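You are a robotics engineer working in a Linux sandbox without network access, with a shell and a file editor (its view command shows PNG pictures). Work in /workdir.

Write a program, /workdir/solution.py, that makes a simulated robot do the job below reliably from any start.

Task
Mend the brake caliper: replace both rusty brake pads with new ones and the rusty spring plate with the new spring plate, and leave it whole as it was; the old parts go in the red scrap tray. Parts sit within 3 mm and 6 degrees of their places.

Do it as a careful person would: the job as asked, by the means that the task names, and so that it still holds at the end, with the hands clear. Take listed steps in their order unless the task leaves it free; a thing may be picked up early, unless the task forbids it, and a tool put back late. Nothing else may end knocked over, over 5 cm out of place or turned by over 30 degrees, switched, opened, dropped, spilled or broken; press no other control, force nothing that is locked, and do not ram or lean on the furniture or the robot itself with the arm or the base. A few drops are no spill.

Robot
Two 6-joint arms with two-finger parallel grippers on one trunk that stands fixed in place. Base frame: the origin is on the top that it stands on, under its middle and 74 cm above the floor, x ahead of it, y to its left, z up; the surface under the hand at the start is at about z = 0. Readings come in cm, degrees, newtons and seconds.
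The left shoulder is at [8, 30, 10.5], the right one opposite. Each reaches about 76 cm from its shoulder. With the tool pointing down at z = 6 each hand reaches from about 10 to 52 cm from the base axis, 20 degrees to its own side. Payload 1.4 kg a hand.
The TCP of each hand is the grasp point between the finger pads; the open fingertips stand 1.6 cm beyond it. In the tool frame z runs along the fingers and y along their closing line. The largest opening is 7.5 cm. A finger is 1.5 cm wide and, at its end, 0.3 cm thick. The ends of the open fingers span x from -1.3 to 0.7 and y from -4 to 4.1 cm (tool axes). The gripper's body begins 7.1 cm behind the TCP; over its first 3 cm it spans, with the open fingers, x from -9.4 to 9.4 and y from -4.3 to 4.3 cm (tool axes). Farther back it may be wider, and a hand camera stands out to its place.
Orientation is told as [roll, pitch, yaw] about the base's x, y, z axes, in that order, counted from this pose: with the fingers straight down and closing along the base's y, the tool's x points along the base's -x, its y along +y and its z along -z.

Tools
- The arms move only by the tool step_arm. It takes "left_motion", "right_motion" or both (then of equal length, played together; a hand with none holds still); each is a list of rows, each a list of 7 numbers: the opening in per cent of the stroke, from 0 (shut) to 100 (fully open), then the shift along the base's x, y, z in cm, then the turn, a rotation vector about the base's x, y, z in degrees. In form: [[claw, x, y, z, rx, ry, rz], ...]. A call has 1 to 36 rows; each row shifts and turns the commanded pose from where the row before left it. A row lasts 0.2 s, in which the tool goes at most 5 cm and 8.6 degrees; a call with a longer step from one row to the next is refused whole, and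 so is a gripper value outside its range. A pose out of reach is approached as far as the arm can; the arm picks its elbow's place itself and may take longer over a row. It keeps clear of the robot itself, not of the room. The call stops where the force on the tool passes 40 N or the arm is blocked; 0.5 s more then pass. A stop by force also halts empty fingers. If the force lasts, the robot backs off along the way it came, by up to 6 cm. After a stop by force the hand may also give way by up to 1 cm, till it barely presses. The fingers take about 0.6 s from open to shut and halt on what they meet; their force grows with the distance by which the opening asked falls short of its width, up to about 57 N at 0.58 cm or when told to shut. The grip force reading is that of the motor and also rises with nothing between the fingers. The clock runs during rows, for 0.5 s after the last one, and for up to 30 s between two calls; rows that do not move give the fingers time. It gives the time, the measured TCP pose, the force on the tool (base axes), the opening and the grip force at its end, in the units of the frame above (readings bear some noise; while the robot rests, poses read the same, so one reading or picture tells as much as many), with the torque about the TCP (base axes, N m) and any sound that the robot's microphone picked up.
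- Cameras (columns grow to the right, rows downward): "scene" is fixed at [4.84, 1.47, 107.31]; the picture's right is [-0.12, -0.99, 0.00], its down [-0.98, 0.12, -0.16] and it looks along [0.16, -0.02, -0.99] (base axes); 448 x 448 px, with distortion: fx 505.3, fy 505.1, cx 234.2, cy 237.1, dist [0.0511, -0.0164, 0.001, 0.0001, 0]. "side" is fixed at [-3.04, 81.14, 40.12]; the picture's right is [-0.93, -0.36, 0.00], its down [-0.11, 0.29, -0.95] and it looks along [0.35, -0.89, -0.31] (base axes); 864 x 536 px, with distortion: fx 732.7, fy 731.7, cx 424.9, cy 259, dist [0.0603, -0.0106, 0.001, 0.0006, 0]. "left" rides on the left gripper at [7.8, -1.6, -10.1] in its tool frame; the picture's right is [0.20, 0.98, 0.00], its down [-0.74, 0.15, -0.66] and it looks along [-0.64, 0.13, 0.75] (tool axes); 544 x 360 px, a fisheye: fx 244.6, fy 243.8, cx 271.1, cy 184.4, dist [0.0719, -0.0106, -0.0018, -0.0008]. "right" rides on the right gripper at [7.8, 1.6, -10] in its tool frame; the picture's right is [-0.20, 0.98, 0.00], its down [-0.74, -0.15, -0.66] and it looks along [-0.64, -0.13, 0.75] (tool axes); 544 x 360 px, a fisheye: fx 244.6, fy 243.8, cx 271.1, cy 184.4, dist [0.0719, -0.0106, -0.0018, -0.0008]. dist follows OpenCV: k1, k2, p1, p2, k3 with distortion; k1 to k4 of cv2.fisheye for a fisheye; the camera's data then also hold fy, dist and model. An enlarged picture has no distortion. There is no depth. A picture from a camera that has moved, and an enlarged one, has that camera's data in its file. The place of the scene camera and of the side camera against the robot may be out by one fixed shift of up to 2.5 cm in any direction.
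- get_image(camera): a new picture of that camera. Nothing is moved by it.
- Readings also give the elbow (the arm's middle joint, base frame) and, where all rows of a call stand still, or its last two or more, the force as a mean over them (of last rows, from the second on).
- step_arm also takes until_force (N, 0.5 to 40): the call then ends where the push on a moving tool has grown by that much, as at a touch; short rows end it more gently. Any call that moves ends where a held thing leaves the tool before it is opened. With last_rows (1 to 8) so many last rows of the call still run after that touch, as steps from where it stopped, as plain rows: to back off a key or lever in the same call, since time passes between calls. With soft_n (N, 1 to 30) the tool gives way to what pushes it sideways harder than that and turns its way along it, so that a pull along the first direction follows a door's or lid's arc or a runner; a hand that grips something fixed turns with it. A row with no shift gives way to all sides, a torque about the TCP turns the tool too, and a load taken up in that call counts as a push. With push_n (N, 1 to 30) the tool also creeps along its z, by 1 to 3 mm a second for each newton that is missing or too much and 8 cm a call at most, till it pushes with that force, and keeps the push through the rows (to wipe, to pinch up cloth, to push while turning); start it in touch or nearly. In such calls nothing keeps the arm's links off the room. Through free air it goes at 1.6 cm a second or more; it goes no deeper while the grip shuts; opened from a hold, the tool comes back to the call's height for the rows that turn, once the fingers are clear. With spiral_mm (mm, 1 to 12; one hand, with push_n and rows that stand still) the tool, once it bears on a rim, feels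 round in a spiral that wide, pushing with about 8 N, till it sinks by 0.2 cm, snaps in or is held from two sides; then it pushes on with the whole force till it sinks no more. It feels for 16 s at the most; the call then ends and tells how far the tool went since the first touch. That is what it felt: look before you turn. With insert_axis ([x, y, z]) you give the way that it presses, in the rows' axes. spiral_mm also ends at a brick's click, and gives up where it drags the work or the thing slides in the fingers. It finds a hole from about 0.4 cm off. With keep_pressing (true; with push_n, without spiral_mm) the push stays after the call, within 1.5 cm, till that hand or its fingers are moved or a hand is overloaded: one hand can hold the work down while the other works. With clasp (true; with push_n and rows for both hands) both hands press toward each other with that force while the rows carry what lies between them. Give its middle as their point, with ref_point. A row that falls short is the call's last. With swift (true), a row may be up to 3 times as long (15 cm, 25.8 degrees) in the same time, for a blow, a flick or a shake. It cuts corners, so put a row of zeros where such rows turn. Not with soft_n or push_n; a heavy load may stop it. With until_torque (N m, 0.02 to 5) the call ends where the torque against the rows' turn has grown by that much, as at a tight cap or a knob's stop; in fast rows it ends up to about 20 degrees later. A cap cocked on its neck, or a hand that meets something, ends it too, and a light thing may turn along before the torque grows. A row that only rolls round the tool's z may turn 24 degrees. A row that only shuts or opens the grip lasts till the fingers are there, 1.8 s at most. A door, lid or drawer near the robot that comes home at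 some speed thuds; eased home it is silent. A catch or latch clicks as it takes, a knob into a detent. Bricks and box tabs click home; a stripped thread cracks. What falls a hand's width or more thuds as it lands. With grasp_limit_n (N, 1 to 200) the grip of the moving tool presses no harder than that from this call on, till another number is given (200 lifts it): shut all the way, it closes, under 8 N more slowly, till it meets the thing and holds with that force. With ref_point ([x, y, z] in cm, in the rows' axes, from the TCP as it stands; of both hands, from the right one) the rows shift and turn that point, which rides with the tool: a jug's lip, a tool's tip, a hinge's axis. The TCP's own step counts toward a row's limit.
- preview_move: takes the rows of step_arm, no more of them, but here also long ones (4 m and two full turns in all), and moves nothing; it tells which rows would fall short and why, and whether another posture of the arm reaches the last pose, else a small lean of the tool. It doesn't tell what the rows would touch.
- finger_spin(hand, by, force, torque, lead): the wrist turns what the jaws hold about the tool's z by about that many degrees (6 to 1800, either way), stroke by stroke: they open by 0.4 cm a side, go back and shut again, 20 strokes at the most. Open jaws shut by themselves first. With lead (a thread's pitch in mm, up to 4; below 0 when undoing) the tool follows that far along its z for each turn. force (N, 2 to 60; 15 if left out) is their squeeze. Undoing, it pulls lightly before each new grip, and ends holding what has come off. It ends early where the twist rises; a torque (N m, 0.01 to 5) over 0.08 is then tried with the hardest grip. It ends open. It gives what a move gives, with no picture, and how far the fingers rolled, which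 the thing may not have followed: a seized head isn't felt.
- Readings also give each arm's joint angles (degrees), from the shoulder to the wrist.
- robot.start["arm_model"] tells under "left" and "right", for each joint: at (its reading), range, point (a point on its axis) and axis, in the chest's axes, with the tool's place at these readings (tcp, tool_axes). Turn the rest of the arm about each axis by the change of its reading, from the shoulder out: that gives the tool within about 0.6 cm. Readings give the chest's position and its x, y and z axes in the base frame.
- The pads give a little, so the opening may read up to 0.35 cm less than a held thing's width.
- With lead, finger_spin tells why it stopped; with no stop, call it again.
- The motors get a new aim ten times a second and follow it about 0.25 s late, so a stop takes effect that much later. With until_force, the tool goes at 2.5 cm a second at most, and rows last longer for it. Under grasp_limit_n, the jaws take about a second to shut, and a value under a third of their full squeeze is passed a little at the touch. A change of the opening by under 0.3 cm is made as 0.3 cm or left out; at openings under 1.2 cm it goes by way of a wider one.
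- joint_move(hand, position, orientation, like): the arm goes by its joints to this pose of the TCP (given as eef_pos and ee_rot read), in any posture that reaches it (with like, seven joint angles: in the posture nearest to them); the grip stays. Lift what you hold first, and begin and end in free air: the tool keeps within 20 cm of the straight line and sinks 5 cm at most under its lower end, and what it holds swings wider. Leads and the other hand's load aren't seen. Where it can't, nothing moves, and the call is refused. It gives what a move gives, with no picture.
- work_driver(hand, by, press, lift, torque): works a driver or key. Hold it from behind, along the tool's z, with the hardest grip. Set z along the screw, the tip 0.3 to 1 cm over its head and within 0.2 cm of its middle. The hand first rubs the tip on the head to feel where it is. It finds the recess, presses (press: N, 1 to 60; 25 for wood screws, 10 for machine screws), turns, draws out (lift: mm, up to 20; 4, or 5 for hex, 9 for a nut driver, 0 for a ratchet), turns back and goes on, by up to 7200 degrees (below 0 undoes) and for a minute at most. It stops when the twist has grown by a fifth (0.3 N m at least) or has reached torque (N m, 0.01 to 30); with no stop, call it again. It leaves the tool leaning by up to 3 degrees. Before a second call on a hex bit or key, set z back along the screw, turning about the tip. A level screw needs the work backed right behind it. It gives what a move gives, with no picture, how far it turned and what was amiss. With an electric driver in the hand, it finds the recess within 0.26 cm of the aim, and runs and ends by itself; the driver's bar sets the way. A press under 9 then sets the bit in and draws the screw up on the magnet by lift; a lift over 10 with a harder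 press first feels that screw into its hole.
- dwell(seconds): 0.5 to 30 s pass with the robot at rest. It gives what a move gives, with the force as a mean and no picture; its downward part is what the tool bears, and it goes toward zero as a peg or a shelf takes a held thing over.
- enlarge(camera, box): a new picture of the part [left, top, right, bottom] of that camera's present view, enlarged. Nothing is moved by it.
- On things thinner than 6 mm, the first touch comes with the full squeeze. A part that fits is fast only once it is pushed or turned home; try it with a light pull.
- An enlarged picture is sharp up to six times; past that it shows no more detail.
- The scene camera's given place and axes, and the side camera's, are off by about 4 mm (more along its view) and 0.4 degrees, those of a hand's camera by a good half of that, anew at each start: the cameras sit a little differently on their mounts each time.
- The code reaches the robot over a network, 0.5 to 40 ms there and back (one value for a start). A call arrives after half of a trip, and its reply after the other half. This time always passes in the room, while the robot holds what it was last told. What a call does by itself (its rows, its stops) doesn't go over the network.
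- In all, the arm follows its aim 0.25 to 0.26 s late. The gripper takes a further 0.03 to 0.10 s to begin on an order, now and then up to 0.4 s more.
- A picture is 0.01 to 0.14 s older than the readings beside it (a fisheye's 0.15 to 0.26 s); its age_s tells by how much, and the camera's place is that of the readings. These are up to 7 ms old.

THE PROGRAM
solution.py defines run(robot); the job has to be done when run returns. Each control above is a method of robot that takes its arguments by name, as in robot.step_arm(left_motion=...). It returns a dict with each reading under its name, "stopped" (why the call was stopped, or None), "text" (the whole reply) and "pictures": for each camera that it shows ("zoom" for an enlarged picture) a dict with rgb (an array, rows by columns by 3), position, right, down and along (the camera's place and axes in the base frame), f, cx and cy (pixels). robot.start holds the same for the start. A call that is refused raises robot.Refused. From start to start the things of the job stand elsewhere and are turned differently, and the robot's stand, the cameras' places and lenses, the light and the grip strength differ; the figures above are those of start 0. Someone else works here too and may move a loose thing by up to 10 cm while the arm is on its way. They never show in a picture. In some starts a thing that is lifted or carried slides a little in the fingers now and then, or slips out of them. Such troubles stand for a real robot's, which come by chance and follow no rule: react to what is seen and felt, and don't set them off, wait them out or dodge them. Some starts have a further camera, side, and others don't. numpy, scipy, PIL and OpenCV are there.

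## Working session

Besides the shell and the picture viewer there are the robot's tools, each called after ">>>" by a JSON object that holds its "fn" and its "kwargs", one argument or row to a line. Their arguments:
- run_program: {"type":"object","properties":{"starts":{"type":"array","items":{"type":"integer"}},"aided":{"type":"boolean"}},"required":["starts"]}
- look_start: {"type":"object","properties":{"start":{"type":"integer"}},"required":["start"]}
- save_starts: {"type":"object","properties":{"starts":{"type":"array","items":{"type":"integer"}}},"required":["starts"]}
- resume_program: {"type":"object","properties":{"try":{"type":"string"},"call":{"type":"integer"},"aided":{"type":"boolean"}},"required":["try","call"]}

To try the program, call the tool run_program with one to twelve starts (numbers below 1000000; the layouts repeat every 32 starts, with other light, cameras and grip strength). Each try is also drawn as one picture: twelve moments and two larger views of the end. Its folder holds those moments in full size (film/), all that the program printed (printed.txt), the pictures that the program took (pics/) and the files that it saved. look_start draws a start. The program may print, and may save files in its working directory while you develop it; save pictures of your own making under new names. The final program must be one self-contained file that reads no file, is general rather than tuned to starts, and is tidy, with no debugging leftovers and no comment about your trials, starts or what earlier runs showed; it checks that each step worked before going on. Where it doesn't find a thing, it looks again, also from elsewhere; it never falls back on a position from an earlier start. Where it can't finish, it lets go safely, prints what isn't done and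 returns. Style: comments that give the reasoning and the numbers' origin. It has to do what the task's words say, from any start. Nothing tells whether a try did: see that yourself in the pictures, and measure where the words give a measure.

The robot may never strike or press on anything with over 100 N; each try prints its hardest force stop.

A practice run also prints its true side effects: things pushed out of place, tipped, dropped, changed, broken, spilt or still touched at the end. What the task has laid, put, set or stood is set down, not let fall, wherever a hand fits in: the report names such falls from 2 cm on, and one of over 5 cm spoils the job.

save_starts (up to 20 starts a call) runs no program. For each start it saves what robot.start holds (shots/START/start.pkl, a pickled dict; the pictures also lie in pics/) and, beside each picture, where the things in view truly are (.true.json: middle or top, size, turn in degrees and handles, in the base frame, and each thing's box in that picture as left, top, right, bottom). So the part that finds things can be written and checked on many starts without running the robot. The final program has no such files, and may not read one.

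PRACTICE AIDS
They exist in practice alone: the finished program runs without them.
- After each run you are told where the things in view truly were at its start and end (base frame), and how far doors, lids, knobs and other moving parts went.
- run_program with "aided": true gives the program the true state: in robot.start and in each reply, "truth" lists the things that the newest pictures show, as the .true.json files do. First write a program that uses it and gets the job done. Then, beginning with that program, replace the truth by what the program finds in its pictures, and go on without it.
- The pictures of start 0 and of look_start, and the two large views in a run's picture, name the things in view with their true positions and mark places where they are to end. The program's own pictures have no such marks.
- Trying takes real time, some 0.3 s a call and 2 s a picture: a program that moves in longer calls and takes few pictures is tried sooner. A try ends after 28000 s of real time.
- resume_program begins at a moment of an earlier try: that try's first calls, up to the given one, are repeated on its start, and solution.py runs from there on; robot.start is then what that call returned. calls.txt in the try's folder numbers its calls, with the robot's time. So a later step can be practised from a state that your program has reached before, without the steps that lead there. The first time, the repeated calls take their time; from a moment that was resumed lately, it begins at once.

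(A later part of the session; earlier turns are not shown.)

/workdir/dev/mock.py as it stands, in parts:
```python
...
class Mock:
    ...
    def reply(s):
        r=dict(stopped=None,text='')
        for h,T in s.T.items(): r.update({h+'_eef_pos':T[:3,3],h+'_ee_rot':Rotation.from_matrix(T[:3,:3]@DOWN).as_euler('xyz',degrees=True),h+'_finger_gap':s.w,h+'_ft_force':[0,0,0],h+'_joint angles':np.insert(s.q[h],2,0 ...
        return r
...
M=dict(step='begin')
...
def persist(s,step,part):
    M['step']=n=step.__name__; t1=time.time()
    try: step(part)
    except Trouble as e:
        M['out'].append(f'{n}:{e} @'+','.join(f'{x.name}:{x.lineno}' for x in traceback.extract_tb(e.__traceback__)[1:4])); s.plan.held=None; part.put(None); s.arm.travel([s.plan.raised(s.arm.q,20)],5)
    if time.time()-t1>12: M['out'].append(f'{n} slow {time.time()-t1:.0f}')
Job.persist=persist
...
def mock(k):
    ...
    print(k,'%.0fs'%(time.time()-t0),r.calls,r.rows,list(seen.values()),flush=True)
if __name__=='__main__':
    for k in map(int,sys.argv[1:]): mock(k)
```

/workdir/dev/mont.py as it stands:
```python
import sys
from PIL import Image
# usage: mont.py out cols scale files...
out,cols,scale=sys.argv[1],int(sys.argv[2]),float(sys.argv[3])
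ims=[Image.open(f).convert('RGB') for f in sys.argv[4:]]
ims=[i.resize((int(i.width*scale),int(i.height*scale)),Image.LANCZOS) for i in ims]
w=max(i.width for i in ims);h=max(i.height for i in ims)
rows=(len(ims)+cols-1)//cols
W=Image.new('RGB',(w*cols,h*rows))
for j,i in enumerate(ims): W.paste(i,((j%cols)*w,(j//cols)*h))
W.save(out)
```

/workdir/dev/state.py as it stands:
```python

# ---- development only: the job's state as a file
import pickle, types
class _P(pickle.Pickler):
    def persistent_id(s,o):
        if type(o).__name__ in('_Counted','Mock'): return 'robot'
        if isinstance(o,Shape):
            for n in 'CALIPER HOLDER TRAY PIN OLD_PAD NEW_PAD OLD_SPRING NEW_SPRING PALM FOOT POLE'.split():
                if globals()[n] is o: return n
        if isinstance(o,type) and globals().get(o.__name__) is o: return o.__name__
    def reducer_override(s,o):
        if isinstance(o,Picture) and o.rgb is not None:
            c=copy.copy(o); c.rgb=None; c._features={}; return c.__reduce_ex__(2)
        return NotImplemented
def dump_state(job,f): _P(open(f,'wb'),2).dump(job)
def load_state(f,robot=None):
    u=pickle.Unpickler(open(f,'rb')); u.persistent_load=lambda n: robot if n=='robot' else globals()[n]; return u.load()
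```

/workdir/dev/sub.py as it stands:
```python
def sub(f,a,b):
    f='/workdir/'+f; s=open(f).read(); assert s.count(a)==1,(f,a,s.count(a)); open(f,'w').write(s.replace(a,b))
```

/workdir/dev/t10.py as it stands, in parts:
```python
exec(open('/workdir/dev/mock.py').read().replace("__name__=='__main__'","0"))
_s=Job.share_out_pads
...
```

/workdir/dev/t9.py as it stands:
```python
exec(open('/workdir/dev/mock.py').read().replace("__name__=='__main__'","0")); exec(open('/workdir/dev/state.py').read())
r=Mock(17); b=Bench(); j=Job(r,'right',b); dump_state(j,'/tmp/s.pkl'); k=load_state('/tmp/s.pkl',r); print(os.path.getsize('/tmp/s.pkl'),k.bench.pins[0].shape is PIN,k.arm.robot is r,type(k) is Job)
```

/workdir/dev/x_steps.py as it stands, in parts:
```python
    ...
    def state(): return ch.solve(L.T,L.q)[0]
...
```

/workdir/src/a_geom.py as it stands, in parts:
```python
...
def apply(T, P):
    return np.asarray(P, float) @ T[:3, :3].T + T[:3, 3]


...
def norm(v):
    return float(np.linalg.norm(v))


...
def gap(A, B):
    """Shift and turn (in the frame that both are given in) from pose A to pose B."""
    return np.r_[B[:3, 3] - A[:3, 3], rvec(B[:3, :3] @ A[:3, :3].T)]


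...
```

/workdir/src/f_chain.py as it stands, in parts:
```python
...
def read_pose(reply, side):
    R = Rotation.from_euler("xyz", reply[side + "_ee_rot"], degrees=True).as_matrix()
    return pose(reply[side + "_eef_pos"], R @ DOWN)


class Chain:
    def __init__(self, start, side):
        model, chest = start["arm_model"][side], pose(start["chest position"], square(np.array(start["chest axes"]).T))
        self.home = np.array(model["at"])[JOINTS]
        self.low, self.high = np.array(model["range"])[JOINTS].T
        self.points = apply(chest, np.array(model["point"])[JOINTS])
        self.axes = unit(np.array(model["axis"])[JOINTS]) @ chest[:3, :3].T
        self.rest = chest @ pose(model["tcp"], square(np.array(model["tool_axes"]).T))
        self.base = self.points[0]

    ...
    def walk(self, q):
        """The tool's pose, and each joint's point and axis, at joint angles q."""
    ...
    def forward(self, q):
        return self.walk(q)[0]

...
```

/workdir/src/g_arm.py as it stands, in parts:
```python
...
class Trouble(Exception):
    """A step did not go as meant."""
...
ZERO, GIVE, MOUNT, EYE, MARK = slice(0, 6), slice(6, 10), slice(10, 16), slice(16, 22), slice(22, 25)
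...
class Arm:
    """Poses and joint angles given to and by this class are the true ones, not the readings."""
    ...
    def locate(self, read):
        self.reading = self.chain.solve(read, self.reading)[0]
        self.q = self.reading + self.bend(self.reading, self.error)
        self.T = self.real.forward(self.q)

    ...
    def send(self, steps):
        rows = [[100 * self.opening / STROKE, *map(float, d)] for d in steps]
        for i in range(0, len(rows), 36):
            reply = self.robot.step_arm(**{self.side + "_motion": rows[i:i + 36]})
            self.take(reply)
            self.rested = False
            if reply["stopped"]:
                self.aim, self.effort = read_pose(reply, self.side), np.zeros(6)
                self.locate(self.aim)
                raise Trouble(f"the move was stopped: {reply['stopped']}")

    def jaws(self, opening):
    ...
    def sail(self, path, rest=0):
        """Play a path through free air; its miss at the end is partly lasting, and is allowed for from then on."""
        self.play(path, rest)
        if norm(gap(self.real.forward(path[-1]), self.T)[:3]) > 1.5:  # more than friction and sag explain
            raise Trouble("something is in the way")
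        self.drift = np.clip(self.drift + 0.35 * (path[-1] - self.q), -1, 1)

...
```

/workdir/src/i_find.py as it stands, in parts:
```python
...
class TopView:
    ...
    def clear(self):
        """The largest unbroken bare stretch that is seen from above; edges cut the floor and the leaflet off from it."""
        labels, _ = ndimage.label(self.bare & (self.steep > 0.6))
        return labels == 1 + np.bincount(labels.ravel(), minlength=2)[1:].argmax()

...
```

```bash
cd /workdir && cat > dev/t11.py <<'E'
exec(open('/workdir/dev/mock.py').read().replace("__name__=='__main__'","0")); exec(open('/workdir/dev/state.py').read())
j=load_state('runs/026_start142/state_144.pkl',None); ch=j.arm.chain
print(ch.low,ch.high,ch.home); print(ch.points,ch.axes)
for e in range(int(ch.low[2]),int(ch.high[2])+1,10):
    q=ch.home.copy(); q[2]=e; T,p,a=ch.walk(q); print(e,'%.1f'%norm(p[3]-p[1]),end='; ')
print(j.arm.error[ZERO])
import collections
mx=collections.defaultdict(lambda:[99,-99])
_pl=Arm.play
def pl(s,path,rest=0,effort=np.zeros(6)):
    for q in path: m=mx[M['step']]; m[0]=min(m[0],q[2]); m[1]=max(m[1],q[2])
    _pl(s,path,rest,effort)
Arm.play=pl
for k in (14,9,20): mx.clear(); mock(k); print({k:np.round(v).tolist() for k,v in mx.items()})
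E
python3 dev/t11.py
```

```text
[-148.  -88.    2.  -88.    2. -118.] [173. 118. 175.  88. 178. 118.] [ 0.28 24.82 72.77 82.02 89.6   0.69]
[[ 6.01 30.    6.4 ]
 [ 8.01 29.99 10.49]
 [19.09 29.93 34.46]
 [44.17 29.81 37.17]
 [48.17 29.79 29.79]
 [44.24 29.79 26.24]] [[ 0.    0.   -1.  ]
 [ 0.    1.    0.  ]
 [ 0.    1.    0.  ]
 [ 0.    1.    0.  ]
 [ 1.   -0.    0.01]
 [-0.01  0.01  1.  ]]
2 51.4; 12 51.6; 22 51.5; 32 51.0; 42 50.1; 52 48.8; 62 47.1; 72 45.1; 82 42.7; 92 40.1; 102 37.1; 112 33.8; 122 30.3; 132 26.5; 142 22.6; 152 18.4; 162 14.2; 172 9.8; [-0.2   0.45 -0.2   0.76 -0.6   0.91]
14 6s 255 1176 ['pin[33, 50]', 'pin[20, 54]']
{'begin': [78.0, 136.0], 'remove_pin': [42.0, 123.0], 'scrap': [21.0, 112.0], 'fit_pad': [66.0, 104.0], 'fit_spring': [79.0, 105.0], 'fit_pin': [48.0, 120.0]}
9 4s 253 1049 ['pin[33, -43]', 'pin[23, -54]', 'begin near leaflet 0.0']
{'begin': [77.0, 137.0], 'remove_pin': [46.0, 119.0], 'scrap': [26.0, 109.0], 'fit_pad': [72.0, 134.0], 'fit_spring': [84.0, 113.0], 'fit_pin': [46.0, 116.0]}
20 5s 252 1094 ['pin[33, -40]', 'pin[29, -53]']
{'begin': [78.0, 137.0], 'remove_pin': [72.0, 119.0], 'scrap': [65.0, 127.0], 'fit_pad': [75.0, 128.0], 'fit_spring': [47.0, 93.0], 'fit_pin': [74.0, 116.0]}
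```

```bash
cd /workdir && python3 - <<'E'
exec(open('dev/sub.py').read())
sub('src/f_chain.py','''        self.points = apply(chest''','''        self.low[2] = 30  # the elbow is straight at 14 degrees, and near there the robot's rows fall short
        self.points = apply(chest''')
sub('src/g_arm.py','''            if reply["stopped"]:
                self.aim, self.effort = read_pose(reply, self.side), np.zeros(6)
                self.locate(self.aim)
                raise Trouble(f"the move was stopped: {reply['stopped']}")
''','''            stop = reply["stopped"] or ("out of reach" in self.text and "a row was out of reach")
            if stop:  # the next rows then count from where the tool is
                self.aim, self.effort = read_pose(reply, self.side), np.zeros(6)
                self.locate(self.aim)
                raise Trouble(f"the move was stopped: {stop}")
''')
sub('src/g_arm.py','''        if norm(gap(self.real.forward(path[-1]), self.T)[:3]) > 1.5:''','''        if norm(gap(self.real.forward(path[-1]), self.T)[:3]) > 1.5:''')
sub('dev/mock.py',"    if time.time()-t1>12:","    if n=='scrap' and part.T is not None: M['out'].append('%s'%np.round(part.offset[:2,3]).astype(int).tolist())\n    if time.time()-t1>12:")
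E
(TW=1 python3 dev/mock.py $(seq 0 15) > /tmp/a.txt &  TW=1 python3 dev/mock.py $(seq 16 31) > /tmp/b.txt; wait; cat /tmp/a.txt /tmp/b.txt | grep 'regrasp\|@\|Gave\|^[1249] \|^20'); awk '/===== remove_pin/{n++} n>=2' runs/026_start155/log.txt | head -80 | cut -c1-150
```

```text
0 7s 269 1202 ['pin[33, 47]', 'pin[20, 54]', '[-8, -6]', '[9, 6]', '[9, -6]', 'regrasp new spring plate']
1 6s 252 1103 ['pin[16, 0]', 'pin[39, 50]', '[-8, -6]', '[9, 6]', '[9, -6]', 'remove_pin near leaflet 0.3', 'fit_pin near leaflet 1.5']
2 6s 254 1076 ['pin[29, 53]', 'pin[16, 0]', '[-8, -6]', '[9, 6]', '[9, -6]']
3 5s 267 1074 ['pin[33, -43]', 'pin[23, -54]', '[-8, -6]', '[9, 5]', '[10, -6]', 'regrasp new pad']
4 5s 252 1060 ['pin[29, -50]', 'pin[19, 6]', '[-8, -6]', '[10, 5]', '[10, -6]']
9 5s 252 1020 ['pin[33, -43]', 'pin[23, -54]', '[-8, -6]', '[9, 5]', '[10, -6]', 'begin near leaflet 0.0']
15 6s 270 1214 ['pin[33, 50]', 'pin[20, 54]', '[-8, -6]', '[9, 6]', '[9, -6]', 'regrasp new spring plate']
19 6s 269 1227 ['pin[39, 50]', 'pin[23, 54]', '[-8, -6]', '[9, 6]', '[9, -6]', 'regrasp new spring plate']
20 6s 252 1089 ['pin[33, -40]', 'pin[29, -53]', '[-5, -9]', '[4, 10]', '[2, 1]']
22 6s 269 1207 ['pin[39, 46]', 'pin[23, 54]', '[-8, -6]', '[9, 6]', '[9, -6]', 'regrasp new spring plate']
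===== remove_pin pin #100 310s
    go        travel T [ 5.66  2.81 14.18] e [-0.12 -0.    0.1 ] [-0.1  0.4 -0.3] f [6. 4. 2.] w 2.95  #101
  f032_CALIPER sight_caliper 0.56 525 [-0.02  0.11  0.03  0.06 -0.27  0.22]
    settle    glide  T [ 5.21  3.43 11.18] e [-0.27  0.1   0.05] [-0.3  0.1 -0.1] f [7. 4. 2.] w 2.95  #104
    settle    glide  T [ 5.43  3.41 11.21] e [-0.05  0.08  0.08] [-0. -0. -0.] f [-6. -5. -2.] w 2.95  #105
    settle    glide  T [ 5.5   3.41 11.22] e [0.02 0.08 0.09] [ 0.2 -0.1  0.2] f [-0.  0.  1.] w 2.95  #106
    settle    glide  T [ 5.53  3.37 11.17] e [0.05 0.04 0.04] [ 0.1 -0.   0.2] f [-3. -3.  1.] w 2.95  #107
    close_on  push   T [ 5.26  3.5  10.09] e [-0.15 -0.03 -0.08] [-0.2  0.2 -0.1] f [2. 1. 2.] w 2.95  #108
    close_on  push   T [5.24 3.61 9.14] e [-0.04 -0.07 -0.02] [-0.2  0.3 -0. ] f [-0. -0.  2.] w 2.95  #109
    drive     bear   H [4.1  3.59 8.39] e [ 0.09 -0.17 -0.08] [ 0.  -0.3 -0.1] f [ 0. -0.  6.] w 1.15 F 6.0 #111
    drive     bear   H [4.12 3.54 8.38] e [ 0.02 -0.05 -0.01] [-0.2 -0.2 -0.2] f [-14.  -5.   0.] w 1.15 F 6.9 #112
    drive     bear   H [4.06 3.54 8.39] e [-0.07  0.    0.01] [ 0.   0.1 -0.1] f [-8.  2.  4.] w 1.15 F 8.9 #113
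    drive     bear   H [4.04 3.53 8.4 ] e [-0.01 -0.01  0.  ] [ 0.1  0.1 -0.2] f [-4.  6.  7.] w 1.15 F 10.9 #114
    drive     bear   H [4.38 3.54 8.36] e [ 0.33  0.   -0.03] [ 0.4 -0.3 -0.2] f [-4.  4.  4.] w 1.15 F 12.9 #115
    drive     bear   H [4.84 3.51 8.41] e [ 0.46 -0.04  0.06] [ 0.4 -1.  -0.5] f [-16.  -5.  -2.] w 1.15 F 13.2 #116
    drive     bear   H [5.54 3.56 8.48] e [0.68 0.05 0.08] [ 0.5 -1.6 -0.2] f [-9.  3.  3.] w 1.15 F 13.1 #117
    drive     bear   H [6.26 3.63 8.53] e [0.71 0.08 0.04] [ 0.3 -1.6 -0.1] f [-19.  -6.  -6.] w 1.15 F 12.5 #118
    drive     bear   H [6.86 3.61 8.5 ] e [ 0.58 -0.03 -0.03] [ 0.2 -1.7 -0.2] f [-19.  -7.  -4.] w 1.15 F 11.8 #119
    drive     bear   H [7.5  3.61 8.51] e [ 0.62 -0.    0.  ] [ 0.1 -1.5 -0.3] f [-17.  -5.  -5.] w 1.15 F 11.5 #120
    drive     bear   H [8.98 3.67 8.62] e [1.44 0.05 0.16] [ 0.3 -3.6 -0.7] f [-11.  -6.  -4.] w 1.26 F 11.0 #121
   >> stopped in row 2 (left hand): the held thing left the tool; the commanded pose is now the measured one
TROUBLE the move was stopped: stopped in row 2 (left hand): the held thing left the tool; the commanded pose is now the measured one @sail,play,play,s
    remove_pi glide  H [10.98  4.08  8.9 ] e [-3.59  0.28  0.56] [ 1.  -6.7 -1.5] f [-2. -0.  0.] w 0.0  #122
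===== withdraw #122 336s
    withdraw  glide  H [11.    4.05  8.88] e [ 0.02 -0.03 -0.02] [-0.  0. -0.] f [-3. -0. -1.] w 0.0  #123
    let_go    glide  T [12.27  3.92 14.34] e [ 0.06 -0.   -0.13] [ 0.3 -0.5 -0.1] f [-9. -5. -4.] w 1.8  #125
===== relocate pin #125 339s
    go        travel T [ 3.73  0.25 16.63] e [-0.08  0.   -0.28] [ 0.1  0.1 -0. ] f [6. 5. 4.] w 1.8  #126
  f033_PIN sight 0.31 225 [ 0.26 -0.8   0.1  -0.69 -1.15 -5.8 ]
  -> [('pin', [35.0, -4.2, 8.9], -96)] [[-0.3, -0.4, -2.1], [-0.4, -0.3, -1.8]]
===== remove_pin pin #128 343s
===== scrap rusty spring plate #128 343s
    go        travel T [-0.4  -0.21 15.09] e [ 0.1  -0.21 -0.04] [-0.6 -0.   0. ] f [ 1. -0. -1.] w 2.81  #129
  f034_CALIPER sight_caliper 0.53 660 [ 0.   -0.07 -0.   -0.18  0.07 -0.04]
    settle    glide  T [-0.4  -0.08 13.2 ] e [ 0.09 -0.08 -0.02] [-0.3 -0.   0. ] f [3. 5. 2.] w 2.81  #132
    settle    glide  T [-0.4   0.05 13.14] e [ 0.09  0.05 -0.08] [ 0.1 -0.1  0. ] f [4. 6. 2.] w 2.81  #133
    settle    glide  T [-0.44 -0.04 13.17] e [ 0.06 -0.04 -0.06] [-0.  -0.  -0.1] f [-2. -3. -3.] w 2.81  #134
    close_on  push   T [-0.62 -0.18 11.98] e [-0.15 -0.16  0.08] [-0.5  0.4  0.3] f [3. 2. 2.] w 2.81  #135
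    close_on  push   T [-0.57 -0.14 10.56] e [-0.07 -0.14 -0.06] [-0.3  0.2  0. ] f [3. 4. 1.] w 2.81  #136
    take_up   rise   H [0.07 0.06 7.51] e [ 0.08  0.01 -0.48] [-0.2  0.2 -0.1] f [ -3.  -5. -20.] w 1.55  #138
    take_up   rise   H [0.08 0.06 7.92] e [ 0.11  0.02 -0.84] [-0.4  0.5 -0.1] f [ -3.  -4. -29.] w 1.58  #139
TROUBLE the hand is caught @g,scrap,take_up,rise #139
===== withdraw #139 354s
    withdraw  glide  H [0.08 0.01 7.72] e [ 0.01 -0.04 -0.2 ] [-0.3  0.1  0. ] f [ -1.  -3. -14.] w 1.58  #140
    withdraw  rise   H [0.08 0.02 7.86] e [ 0.02  0.04 -0.6 ] [-0.4  0.4  0.1] f [ -5.  -5. -27.] w 1.58  #141
   >> heard: pop
    withdraw  rise   H [0.2  0.04 8.59] e [ 0.13  0.08 -0.63] [-0.8  0.3  0.2] f [ -4.  -6. -30.] w 1.58  #142
    withdraw  rise   H [0.38 0.27 9.37] e [ 0.28  0.29 -0.6 ] [-0.4 -0.3  0.3] f [ -1.  -2. -24.] w 1.62  #143
    withdraw  rise   H [ 0.59  0.4  10.14] e [ 0.46  0.39 -0.59] [ 0.  -0.7  0.1] f [ -0.  -1. -22.] w 1.62  #144
   >> stopped in row 1 (left hand): the held thing left the tool; the commanded pose is now the measured one
TROUBLE the move was stopped: stopped in row 1 (left hand): the held thing left the tool; the commanded pose is now the measured one @rise,play,play,s
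    withdraw  rise   H [ 0.08  0.12 11.68] e [-0.01  0.1   0.21] [ 0.2 -0.1 -0.1] f [-0.  0.  0.] w 0.0  #145
===== scrap rusty spring plate #145 363s
    go        travel H [24.08 -2.24  5.38] e [ 0.19 -0.16  0.2 ] [ 0.2 -0.1 -0.1] f [10.  6.  2.] w 0.0  #146
  f035_TRAY sight 0.54 713 [-0.62 -0.19 -0.07 -0.02  1.59  0.12]
  f036_OLD_SPRING sight_held 0.02 708 [ 0.04  0.   -0.1   0.02  0.12  0.  ]
  f037_OLD_SPRING sight_held 0.03 647 [ 0.65  0.01  0.16  0.03 -5.15 -0.  ]
  f038_OLD_SPRING sight_held 0.04 645 [ 0.58  0.01  0.28 -0.01 -2.59  0.03]
    settle    glide  H [24.33 -1.86  2.53] e [-0.16  0.04  0.15] [0.2 0.1 0. ] f [ 1. -1.  3.] w 0.0  #150
    scrap     push   H [24.56 -1.93  2.13] e [ 0.05 -0.01  0.23] [-0.  -0.3 -0.2] f [-1. -0.  2.] w 0.0  #151
    scrap     push   H [24.51 -1.76  1.69] e [0.   0.14 0.3 ] [ 0.2 -0.2  0.1] f [-1. -1.  3.] w 0.0  #152
    scrap     push   H [24.58 -1.78  1.26] e [0.09 0.13 0.37] [ 0.1 -0.1  0. ] f [-1. -0.  3.] w 0.0  #153
    let_go    glide  T [21.31 -1.46  8.67] e [ 0.12  0.23 -0.06] [ 0.3  0.  -0.3] f [ 2. -0. -3.] w 3.49  #155
  f039_OLD_SPRING sight 0.12 132 [-1.84 -0.86  0.02  0.01  0.   -0.07]
TROUBLE the rusty spring plate is not where it was laid @persist,persist,g,scrap #157
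===== withdraw #157 380s
    withdraw  rise   T [21.17 -1.36  9.43] e [-0.04  0.15  0.02] [0.  0.1 0.2] f [-4. -3. -3.] w 3.49  #158
    withdraw  rise   T [21.27 -1.32 10.41] e [0.05 0.2  0.25] [ 0.2 -0.2  0.2] f [-5. -3. -3.] w 3.49  #159
    withdraw  rise   T [21.23 -1.39 11.06] e [0.02 0.12 0.15] [ 0.2 -0.1  0.1] f [-5. -3. -3.] w 3.49  #160
    withdraw  rise   T [21.2  -1.41 11.63] e [-0.01  0.1  -0.03] [ 0.1 -0.1  0.1] f [-6. -4. -3.] w 3.49  #161
    withdraw  rise   T [21.22 -1.41 12.51] e [0.01 0.11 0.1 ] [ 0.3 -0.3  0.2] f [-9. -6. -3.] w 3.49  #162
    withdraw  rise   T [21.22 -1.39 13.45] e [0.   0.13 0.29] [ 0.2 -0.3  0.1] f [-9. -6. -4.] w 3.49  #163
    withdraw  rise   T [21.13 -1.47 14.22] e [-0.08  0.05  0.31] [ 0.2 -0.3  0.1] f [-10.  -6.  -5.] w 3.49  #164
    withdraw  rise   T [21.21 -1.4  15.06] e [-0.    0.12  0.4 ] [ 0.3 -0.4  0.2] f [-10.  -6.  -4.] w 3.49  #165
===== relocate rusty spring plate #165 384s
    go        travel T [19.46 -4.36 17.27] e [0.01 0.06 0.36] [ 0.4 -0.2  0.2] f [-9. -4. -5.] w 3.49  #166
  f040_OLD_SPRING sight 0.07 272 [-1.98  0.04  0.03  0.02  0.01 -0.46]
  f041_OLD_SPRING SWEEP hand [ 29.87 -17.43] 0.09 259 [ 34.31 -13.36   3.32] yaw -147 tilt 148 10.1s
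===== seek rusty spring plate #169 398s
    go        travel T [-40.26 -12.37  27.92] e [ 0.06 -0.32 -0.08] [-0.5  0.2  1.3] f [0. 0. 0.] w 3.49  #170
```

```bash
cd /workdir && awk '/===== fit_pad/{n++} n>=1' runs/026_start158/log.txt | head -60 | cut -c1-170; grep -B12 -A8 'TROUBLE' runs/026_start148/log.txt | cut -c1-150;
```

```text
===== fit_pad new pad #236 529s
===== pick new pad   #236 529s
    go        travel T [-22.45   8.63  12.71] e [-0.19  0.06 -0.11] [0.1 0.2 0.4] f [1. 7. 2.] w 2.42  #237
  f058_NEW_PAD sight 0.52 757 [-0.31 -0.07  0.15 -0.2  -0.13 -0.07]
    settle    glide  T [-21.8    8.5   11.03] e [ 0.13 -0.1  -0.04] [-0.2 -0.1  0.2] f [-1.  4.  2.] w 2.42  #240
    settle    glide  T [-21.83   8.66  11.01] e [ 0.1   0.06 -0.06] [ 0.1 -0.1  0.2] f [ 2. -4. -3.] w 2.42  #241
    settle    glide  T [-22.     8.62  11.04] e [-0.07  0.02 -0.04] [ 0.1 -0.  -0. ] f [ 1.  4. -2.] w 2.42  #242
    close_on  push   T [-22.03   8.4    9.77] e [-0.06 -0.21  0.01] [-0.5  0.   0. ] f [-1. -0.  3.] w 2.42  #243
    close_on  push   T [-21.99   8.43   8.57] e [-0.06 -0.17  0.09] [-0.2  0.   0.1] f [-1.  0.  3.] w 2.42  #244
    pick      rise   H [-22.18   9.26   1.07] e [-0.04  0.07 -0.05] [-0.1  0.   0.1] f [ 1.  1. -6.] w 0.48  #246
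    pick      rise   H [-22.27   9.15   1.83] e [-0.12 -0.02 -0.04] [-0.2  0.   0.2] f [ 0.  1. -7.] w 0.47  #247
    pick      rise   H [-22.16   9.22   2.55] e [-0.02  0.01 -0.08] [ 0.1 -0.   0.1] f [ 0.  0. -8.] w 0.47  #248
    pick      rise   H [-22.19   9.23   3.25] e [-0.05  0.02 -0.13] [ 0.1 -0.   0.1] f [ 0.  1. -6.] w 0.47  #249
   >> heard: thud
   >> stopped in row 17 (left hand): the held thing left the tool; the commanded pose is now the measured one
TROUBLE the move was stopped: stopped in row 17 (left hand): the held thing left the tool; the commanded pose is now the measured one @sail,play,play,send #250
    go        travel H [-4.44  2.27 13.47] e [-2.53  2.33  3.28] [-0.4 -0.5 -0.1] f [ 2. -0.  1.] w 0.0  #250
===== withdraw #250 548s
    withdraw  glide  H [-4.32  2.5  13.52] e [0.06 0.18 0.04] [ 0.4 -0.4 -0.1] f [1. 1. 1.] w 0.0  #251
    let_go    glide  T [-4.09  2.21 26.9 ] e [0.04 0.12 0.05] [ 0.3 -0.2 -0.1] f [-1. -2. -4.] w 1.79  #253
===== relocate new pad #253 550s
    go        travel T [-9.09 -5.33 14.74] e [-0.02 -0.09 -0.08] [-0.3 -0.  -0.6] f [1. 2. 3.] w 1.79  #254
  f059_NEW_PAD sight 0.18 47 [-0.3  -0.23  0.01  0.01 -0.02 -2.86]
  f060_NEW_PAD sight_lodged 0.19 135 [-0.02 -0.02 -0.29 -0.98 -0.25 -0.19]
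  f061_NEW_PAD SWEEP hand [33.6  10.57] 0.11 294 [43.41 16.14  0.03] yaw 155 tilt 90 6.7s
===== seek new pad #258 564s
    go        travel T [-40.55 -11.67  27.91] e [-0.02 -0.07 -0.09] [ 0.  -0.1  0.4] f [ 2. -1. -6.] w 1.79  #259
  f062_view
  f063_view
  f064_NEW_PAD SWEEP side [28.5 26. ] 0.15 262 [36.91 14.44  1.58] yaw -53 tilt 90 5.1s
    go        travel T [-30.61  -4.35  28.06] e [0.08 0.17 0.06] [-0.2  0.1 -0.1] f [-1.  1.  3.] w 1.79  #263
  f065_view
  f066_NEW_PAD SWEEP hand [30. 25.] 0.23 184 [36.65 22.58 -0.01] yaw 83 tilt 0 4.8s
    go        travel T [ -5.2  -12.74  27.99] e [-0.03 -0.07 -0.01] [ 0.  -0.2 -0.4] f [-1.  1.  0.] w 1.79  #267
  f067_view
  f068_NEW_PAD SWEEP hand [29.  22.5] 0.31 343 [33.05 17.08 -0.08] yaw 71 tilt 90 5.0s
    go        travel T [-13.93  -5.19  28.01] e [-0.07  0.12  0.01] [-0.2  0.2  0. ] f [2. 0. 1.] w 1.79  #271
  f069_view
  f070_NEW_PAD SWEEP hand [54.   6.5] 0.26 279 [65.07  5.83  0.03] yaw 60 tilt 0 4.6s
    go        travel T [-19.25  -3.61  28.08] e [ 0.09 -0.05  0.08] [0.1 0.1 0.2] f [-0.  2.  4.] w 1.79  #275
  f071_view
  f072_NEW_PAD SWEEP hand [29.5 23.5] 0.28 324 [32.55 16.85  0.01] yaw 71 tilt 90 4.2s
    go        travel T [-15.58  -4.63  27.93] e [ 0.06 -0.05 -0.07] [-0.  -0.3 -0.3] f [ 2. -1.  2.] w 1.79  #279
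  f073_view
  f074_NEW_PAD SWEEP hand [30. 24.] 0.34 317 [32.39 17.22  1.65] yaw -109 tilt 90 5.0s
  f075_NEW_PAD SWEEP hand [57.   5.5] 0.23 313 [59.46  6.92 -0.01] yaw -98 tilt 0 5.0s
    go        travel T [ -3.27 -15.92  27.99] e [-0.    0.08 -0.01] [ 0.1  0.  -0.1] f [-2.  0. -6.] w 1.79  #284
  f076_view
    go        travel T [-30.62  -4.47  27.87] e [ 0.06  0.04 -0.13] [-0.2  0.1  0.2] f [ 2. -3. -4.] w 1.79  #287
  f077_view
  f078_NEW_PAD SWEEP hand [62.   5.5] 0.26 160 [56.85 10.33  1.54] yaw 128 tilt 90 3.1s
    go        travel T [ -6.32 -11.03  28.09] e [0.01 0.11 0.1 ] [ 0.3 -0.1 -0.1] f [-0. -0.  1.] w 1.79  #291
  f079_view
    go        travel T [-37.08  -8.3   27.82] e [ 0.23  0.   -0.18] [ 0.1 -0.6  0.2] f [1. 1. 1.] w 1.79  #295
  f080_view
TROUBLE not found: new pad @g,relocate,g,seek #297
===== stand_back #297 680s
    go        travel T [-40.54 -11.52  27.97] e [-0.02  0.09 -0.03] [ 0.  -0.   0.1] f [ 1. -3. -5.] w 1.79  #298
    fit_pad   push   H [-2.64 -0.16  7.16] e [ 0.14 -0.11 -0.14] [-0.3 -0.4  0.1] f [ 1.  0. -6.] w 0.46  #287
    fit_pad   push   H [-2.67 -0.2   6.7 ] e [ 0.1  -0.15 -0.  ] [-0.4 -0.3 -0.1] f [1. 7. 1.] w 0.46  #288
    fit_pad   push   H [-2.71 -0.19  6.06] e [ 0.06 -0.15 -0.04] [-0.3 -0.4  0. ] f [1. 7. 1.] w 0.46  #289
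    fit_pad   push   H [-2.67 -0.18  5.35] e [ 0.1  -0.14 -0.15] [-0.3 -0.4 -0. ] f [0. 6. 0.] w 0.46  #290
    fit_pad   push   H [-2.56 -0.18  4.83] e [-0.07 -0.13 -0.11] [-0.3  0.1  0.1] f [-1.  5.  0.] w 0.46  #291
    fit_pad   push   H [-2.53 -0.18  4.19] e [-0.03 -0.15 -0.19] [-0.2  0.2  0.3] f [0. 6. 0.] w 0.46  #292
    fit_pad   push   H [-2.58 -0.16  3.8 ] e [-0.1  -0.12 -0.02] [-0.2  0.1  0.3] f [ 0. -0.  0.] w 0.46  #293
    fit_pad   push   H [-2.5  -0.17  3.35] e [-0.02 -0.13  0.09] [-0.2  0.1 -0. ] f [-0. -0.  0.] w 0.46  #294
    fit_pad   push   H [-2.49 -0.2   2.86] e [-0.   -0.15  0.16] [-0.3  0.1 -0.1] f [-2.  3.  7.] w 0.46  #295
    let_go    glide  T [-2.11 -0.36 15.33] e [ 0.17  0.14 -0.04] [ 0.8 -0.1 -0. ] f [-1. -4. -3.] w 2.37  #297
  f061_NEW_PAD sight_lodged 0.34 302 [-0.    0.05  0.06 -0.45 -0.44  0.41]
  f062_NEW_PAD sight_lodged 0.36 312 [ 0.07  0.03 -0.6  -0.94 -0.56  1.07]
TROUBLE the new pad does not sit right @persist,g,fit_pad,leave #299
===== withdraw #299 542s
    withdraw  rise   T [-2.1 -0.4 16. ] e [ 0.01  0.08 -0.02] [0.2 0.1 0. ] f [-1. -5. -4.] w 2.37  #300
    withdraw  rise   T [-2.15 -0.34 16.72] e [-0.04  0.14 -0.01] [ 0.2 -0.1  0.1] f [ 0. -6. -3.] w 2.37  #301
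    withdraw  rise   T [-2.18 -0.4  17.4 ] e [-0.06  0.08 -0.04] [ 0.2 -0.   0.2] f [-1. -5. -4.] w 2.37  #302
    withdraw  rise   T [-2.2  -0.45 18.13] e [-0.08  0.04 -0.02] [ 0.2 -0.   0.2] f [ 0. -7. -4.] w 2.37  #303
    withdraw  rise   T [-2.17 -0.41 18.81] e [-0.05  0.07 -0.06] [ 0.2 -0.   0.2] f [-1. -5. -5.] w 2.37  #304
    withdraw  rise   T [-2.15 -0.47 19.51] e [-0.03  0.01 -0.07] [ 0.2 -0.   0.2] f [ 1. -6. -5.] w 2.37  #305
    withdraw  rise   T [-2.09 -0.37 20.3 ] e [0.03 0.11 0.01] [ 0.3 -0.   0.1] f [-0. -6. -4.] w 2.37  #306
```

```bash
cd /workdir && f=$(ls runs/026_start158/f*NEW_PAD.jpg | head -8); python3 dev/mont.py dev/m.png 4 0.7 $f runs/026_start158/film/11*.png runs/026_start155/f033_PIN.jpg runs/026_start155/film/11*.png; echo $f
```

```text
runs/026_start158/f058_NEW_PAD.jpg runs/026_start158/f059_NEW_PAD.jpg runs/026_start158/f060_NEW_PAD.jpg runs/026_start158/f061_NEW_PAD.jpg runs/026_start158/f064_NEW_PAD.jpg runs/026_start158/f066_NEW_PAD.jpg runs/026_start158/f068_NEW_PAD.jpg runs/026_start158/f070_NEW_PAD.jpg
```

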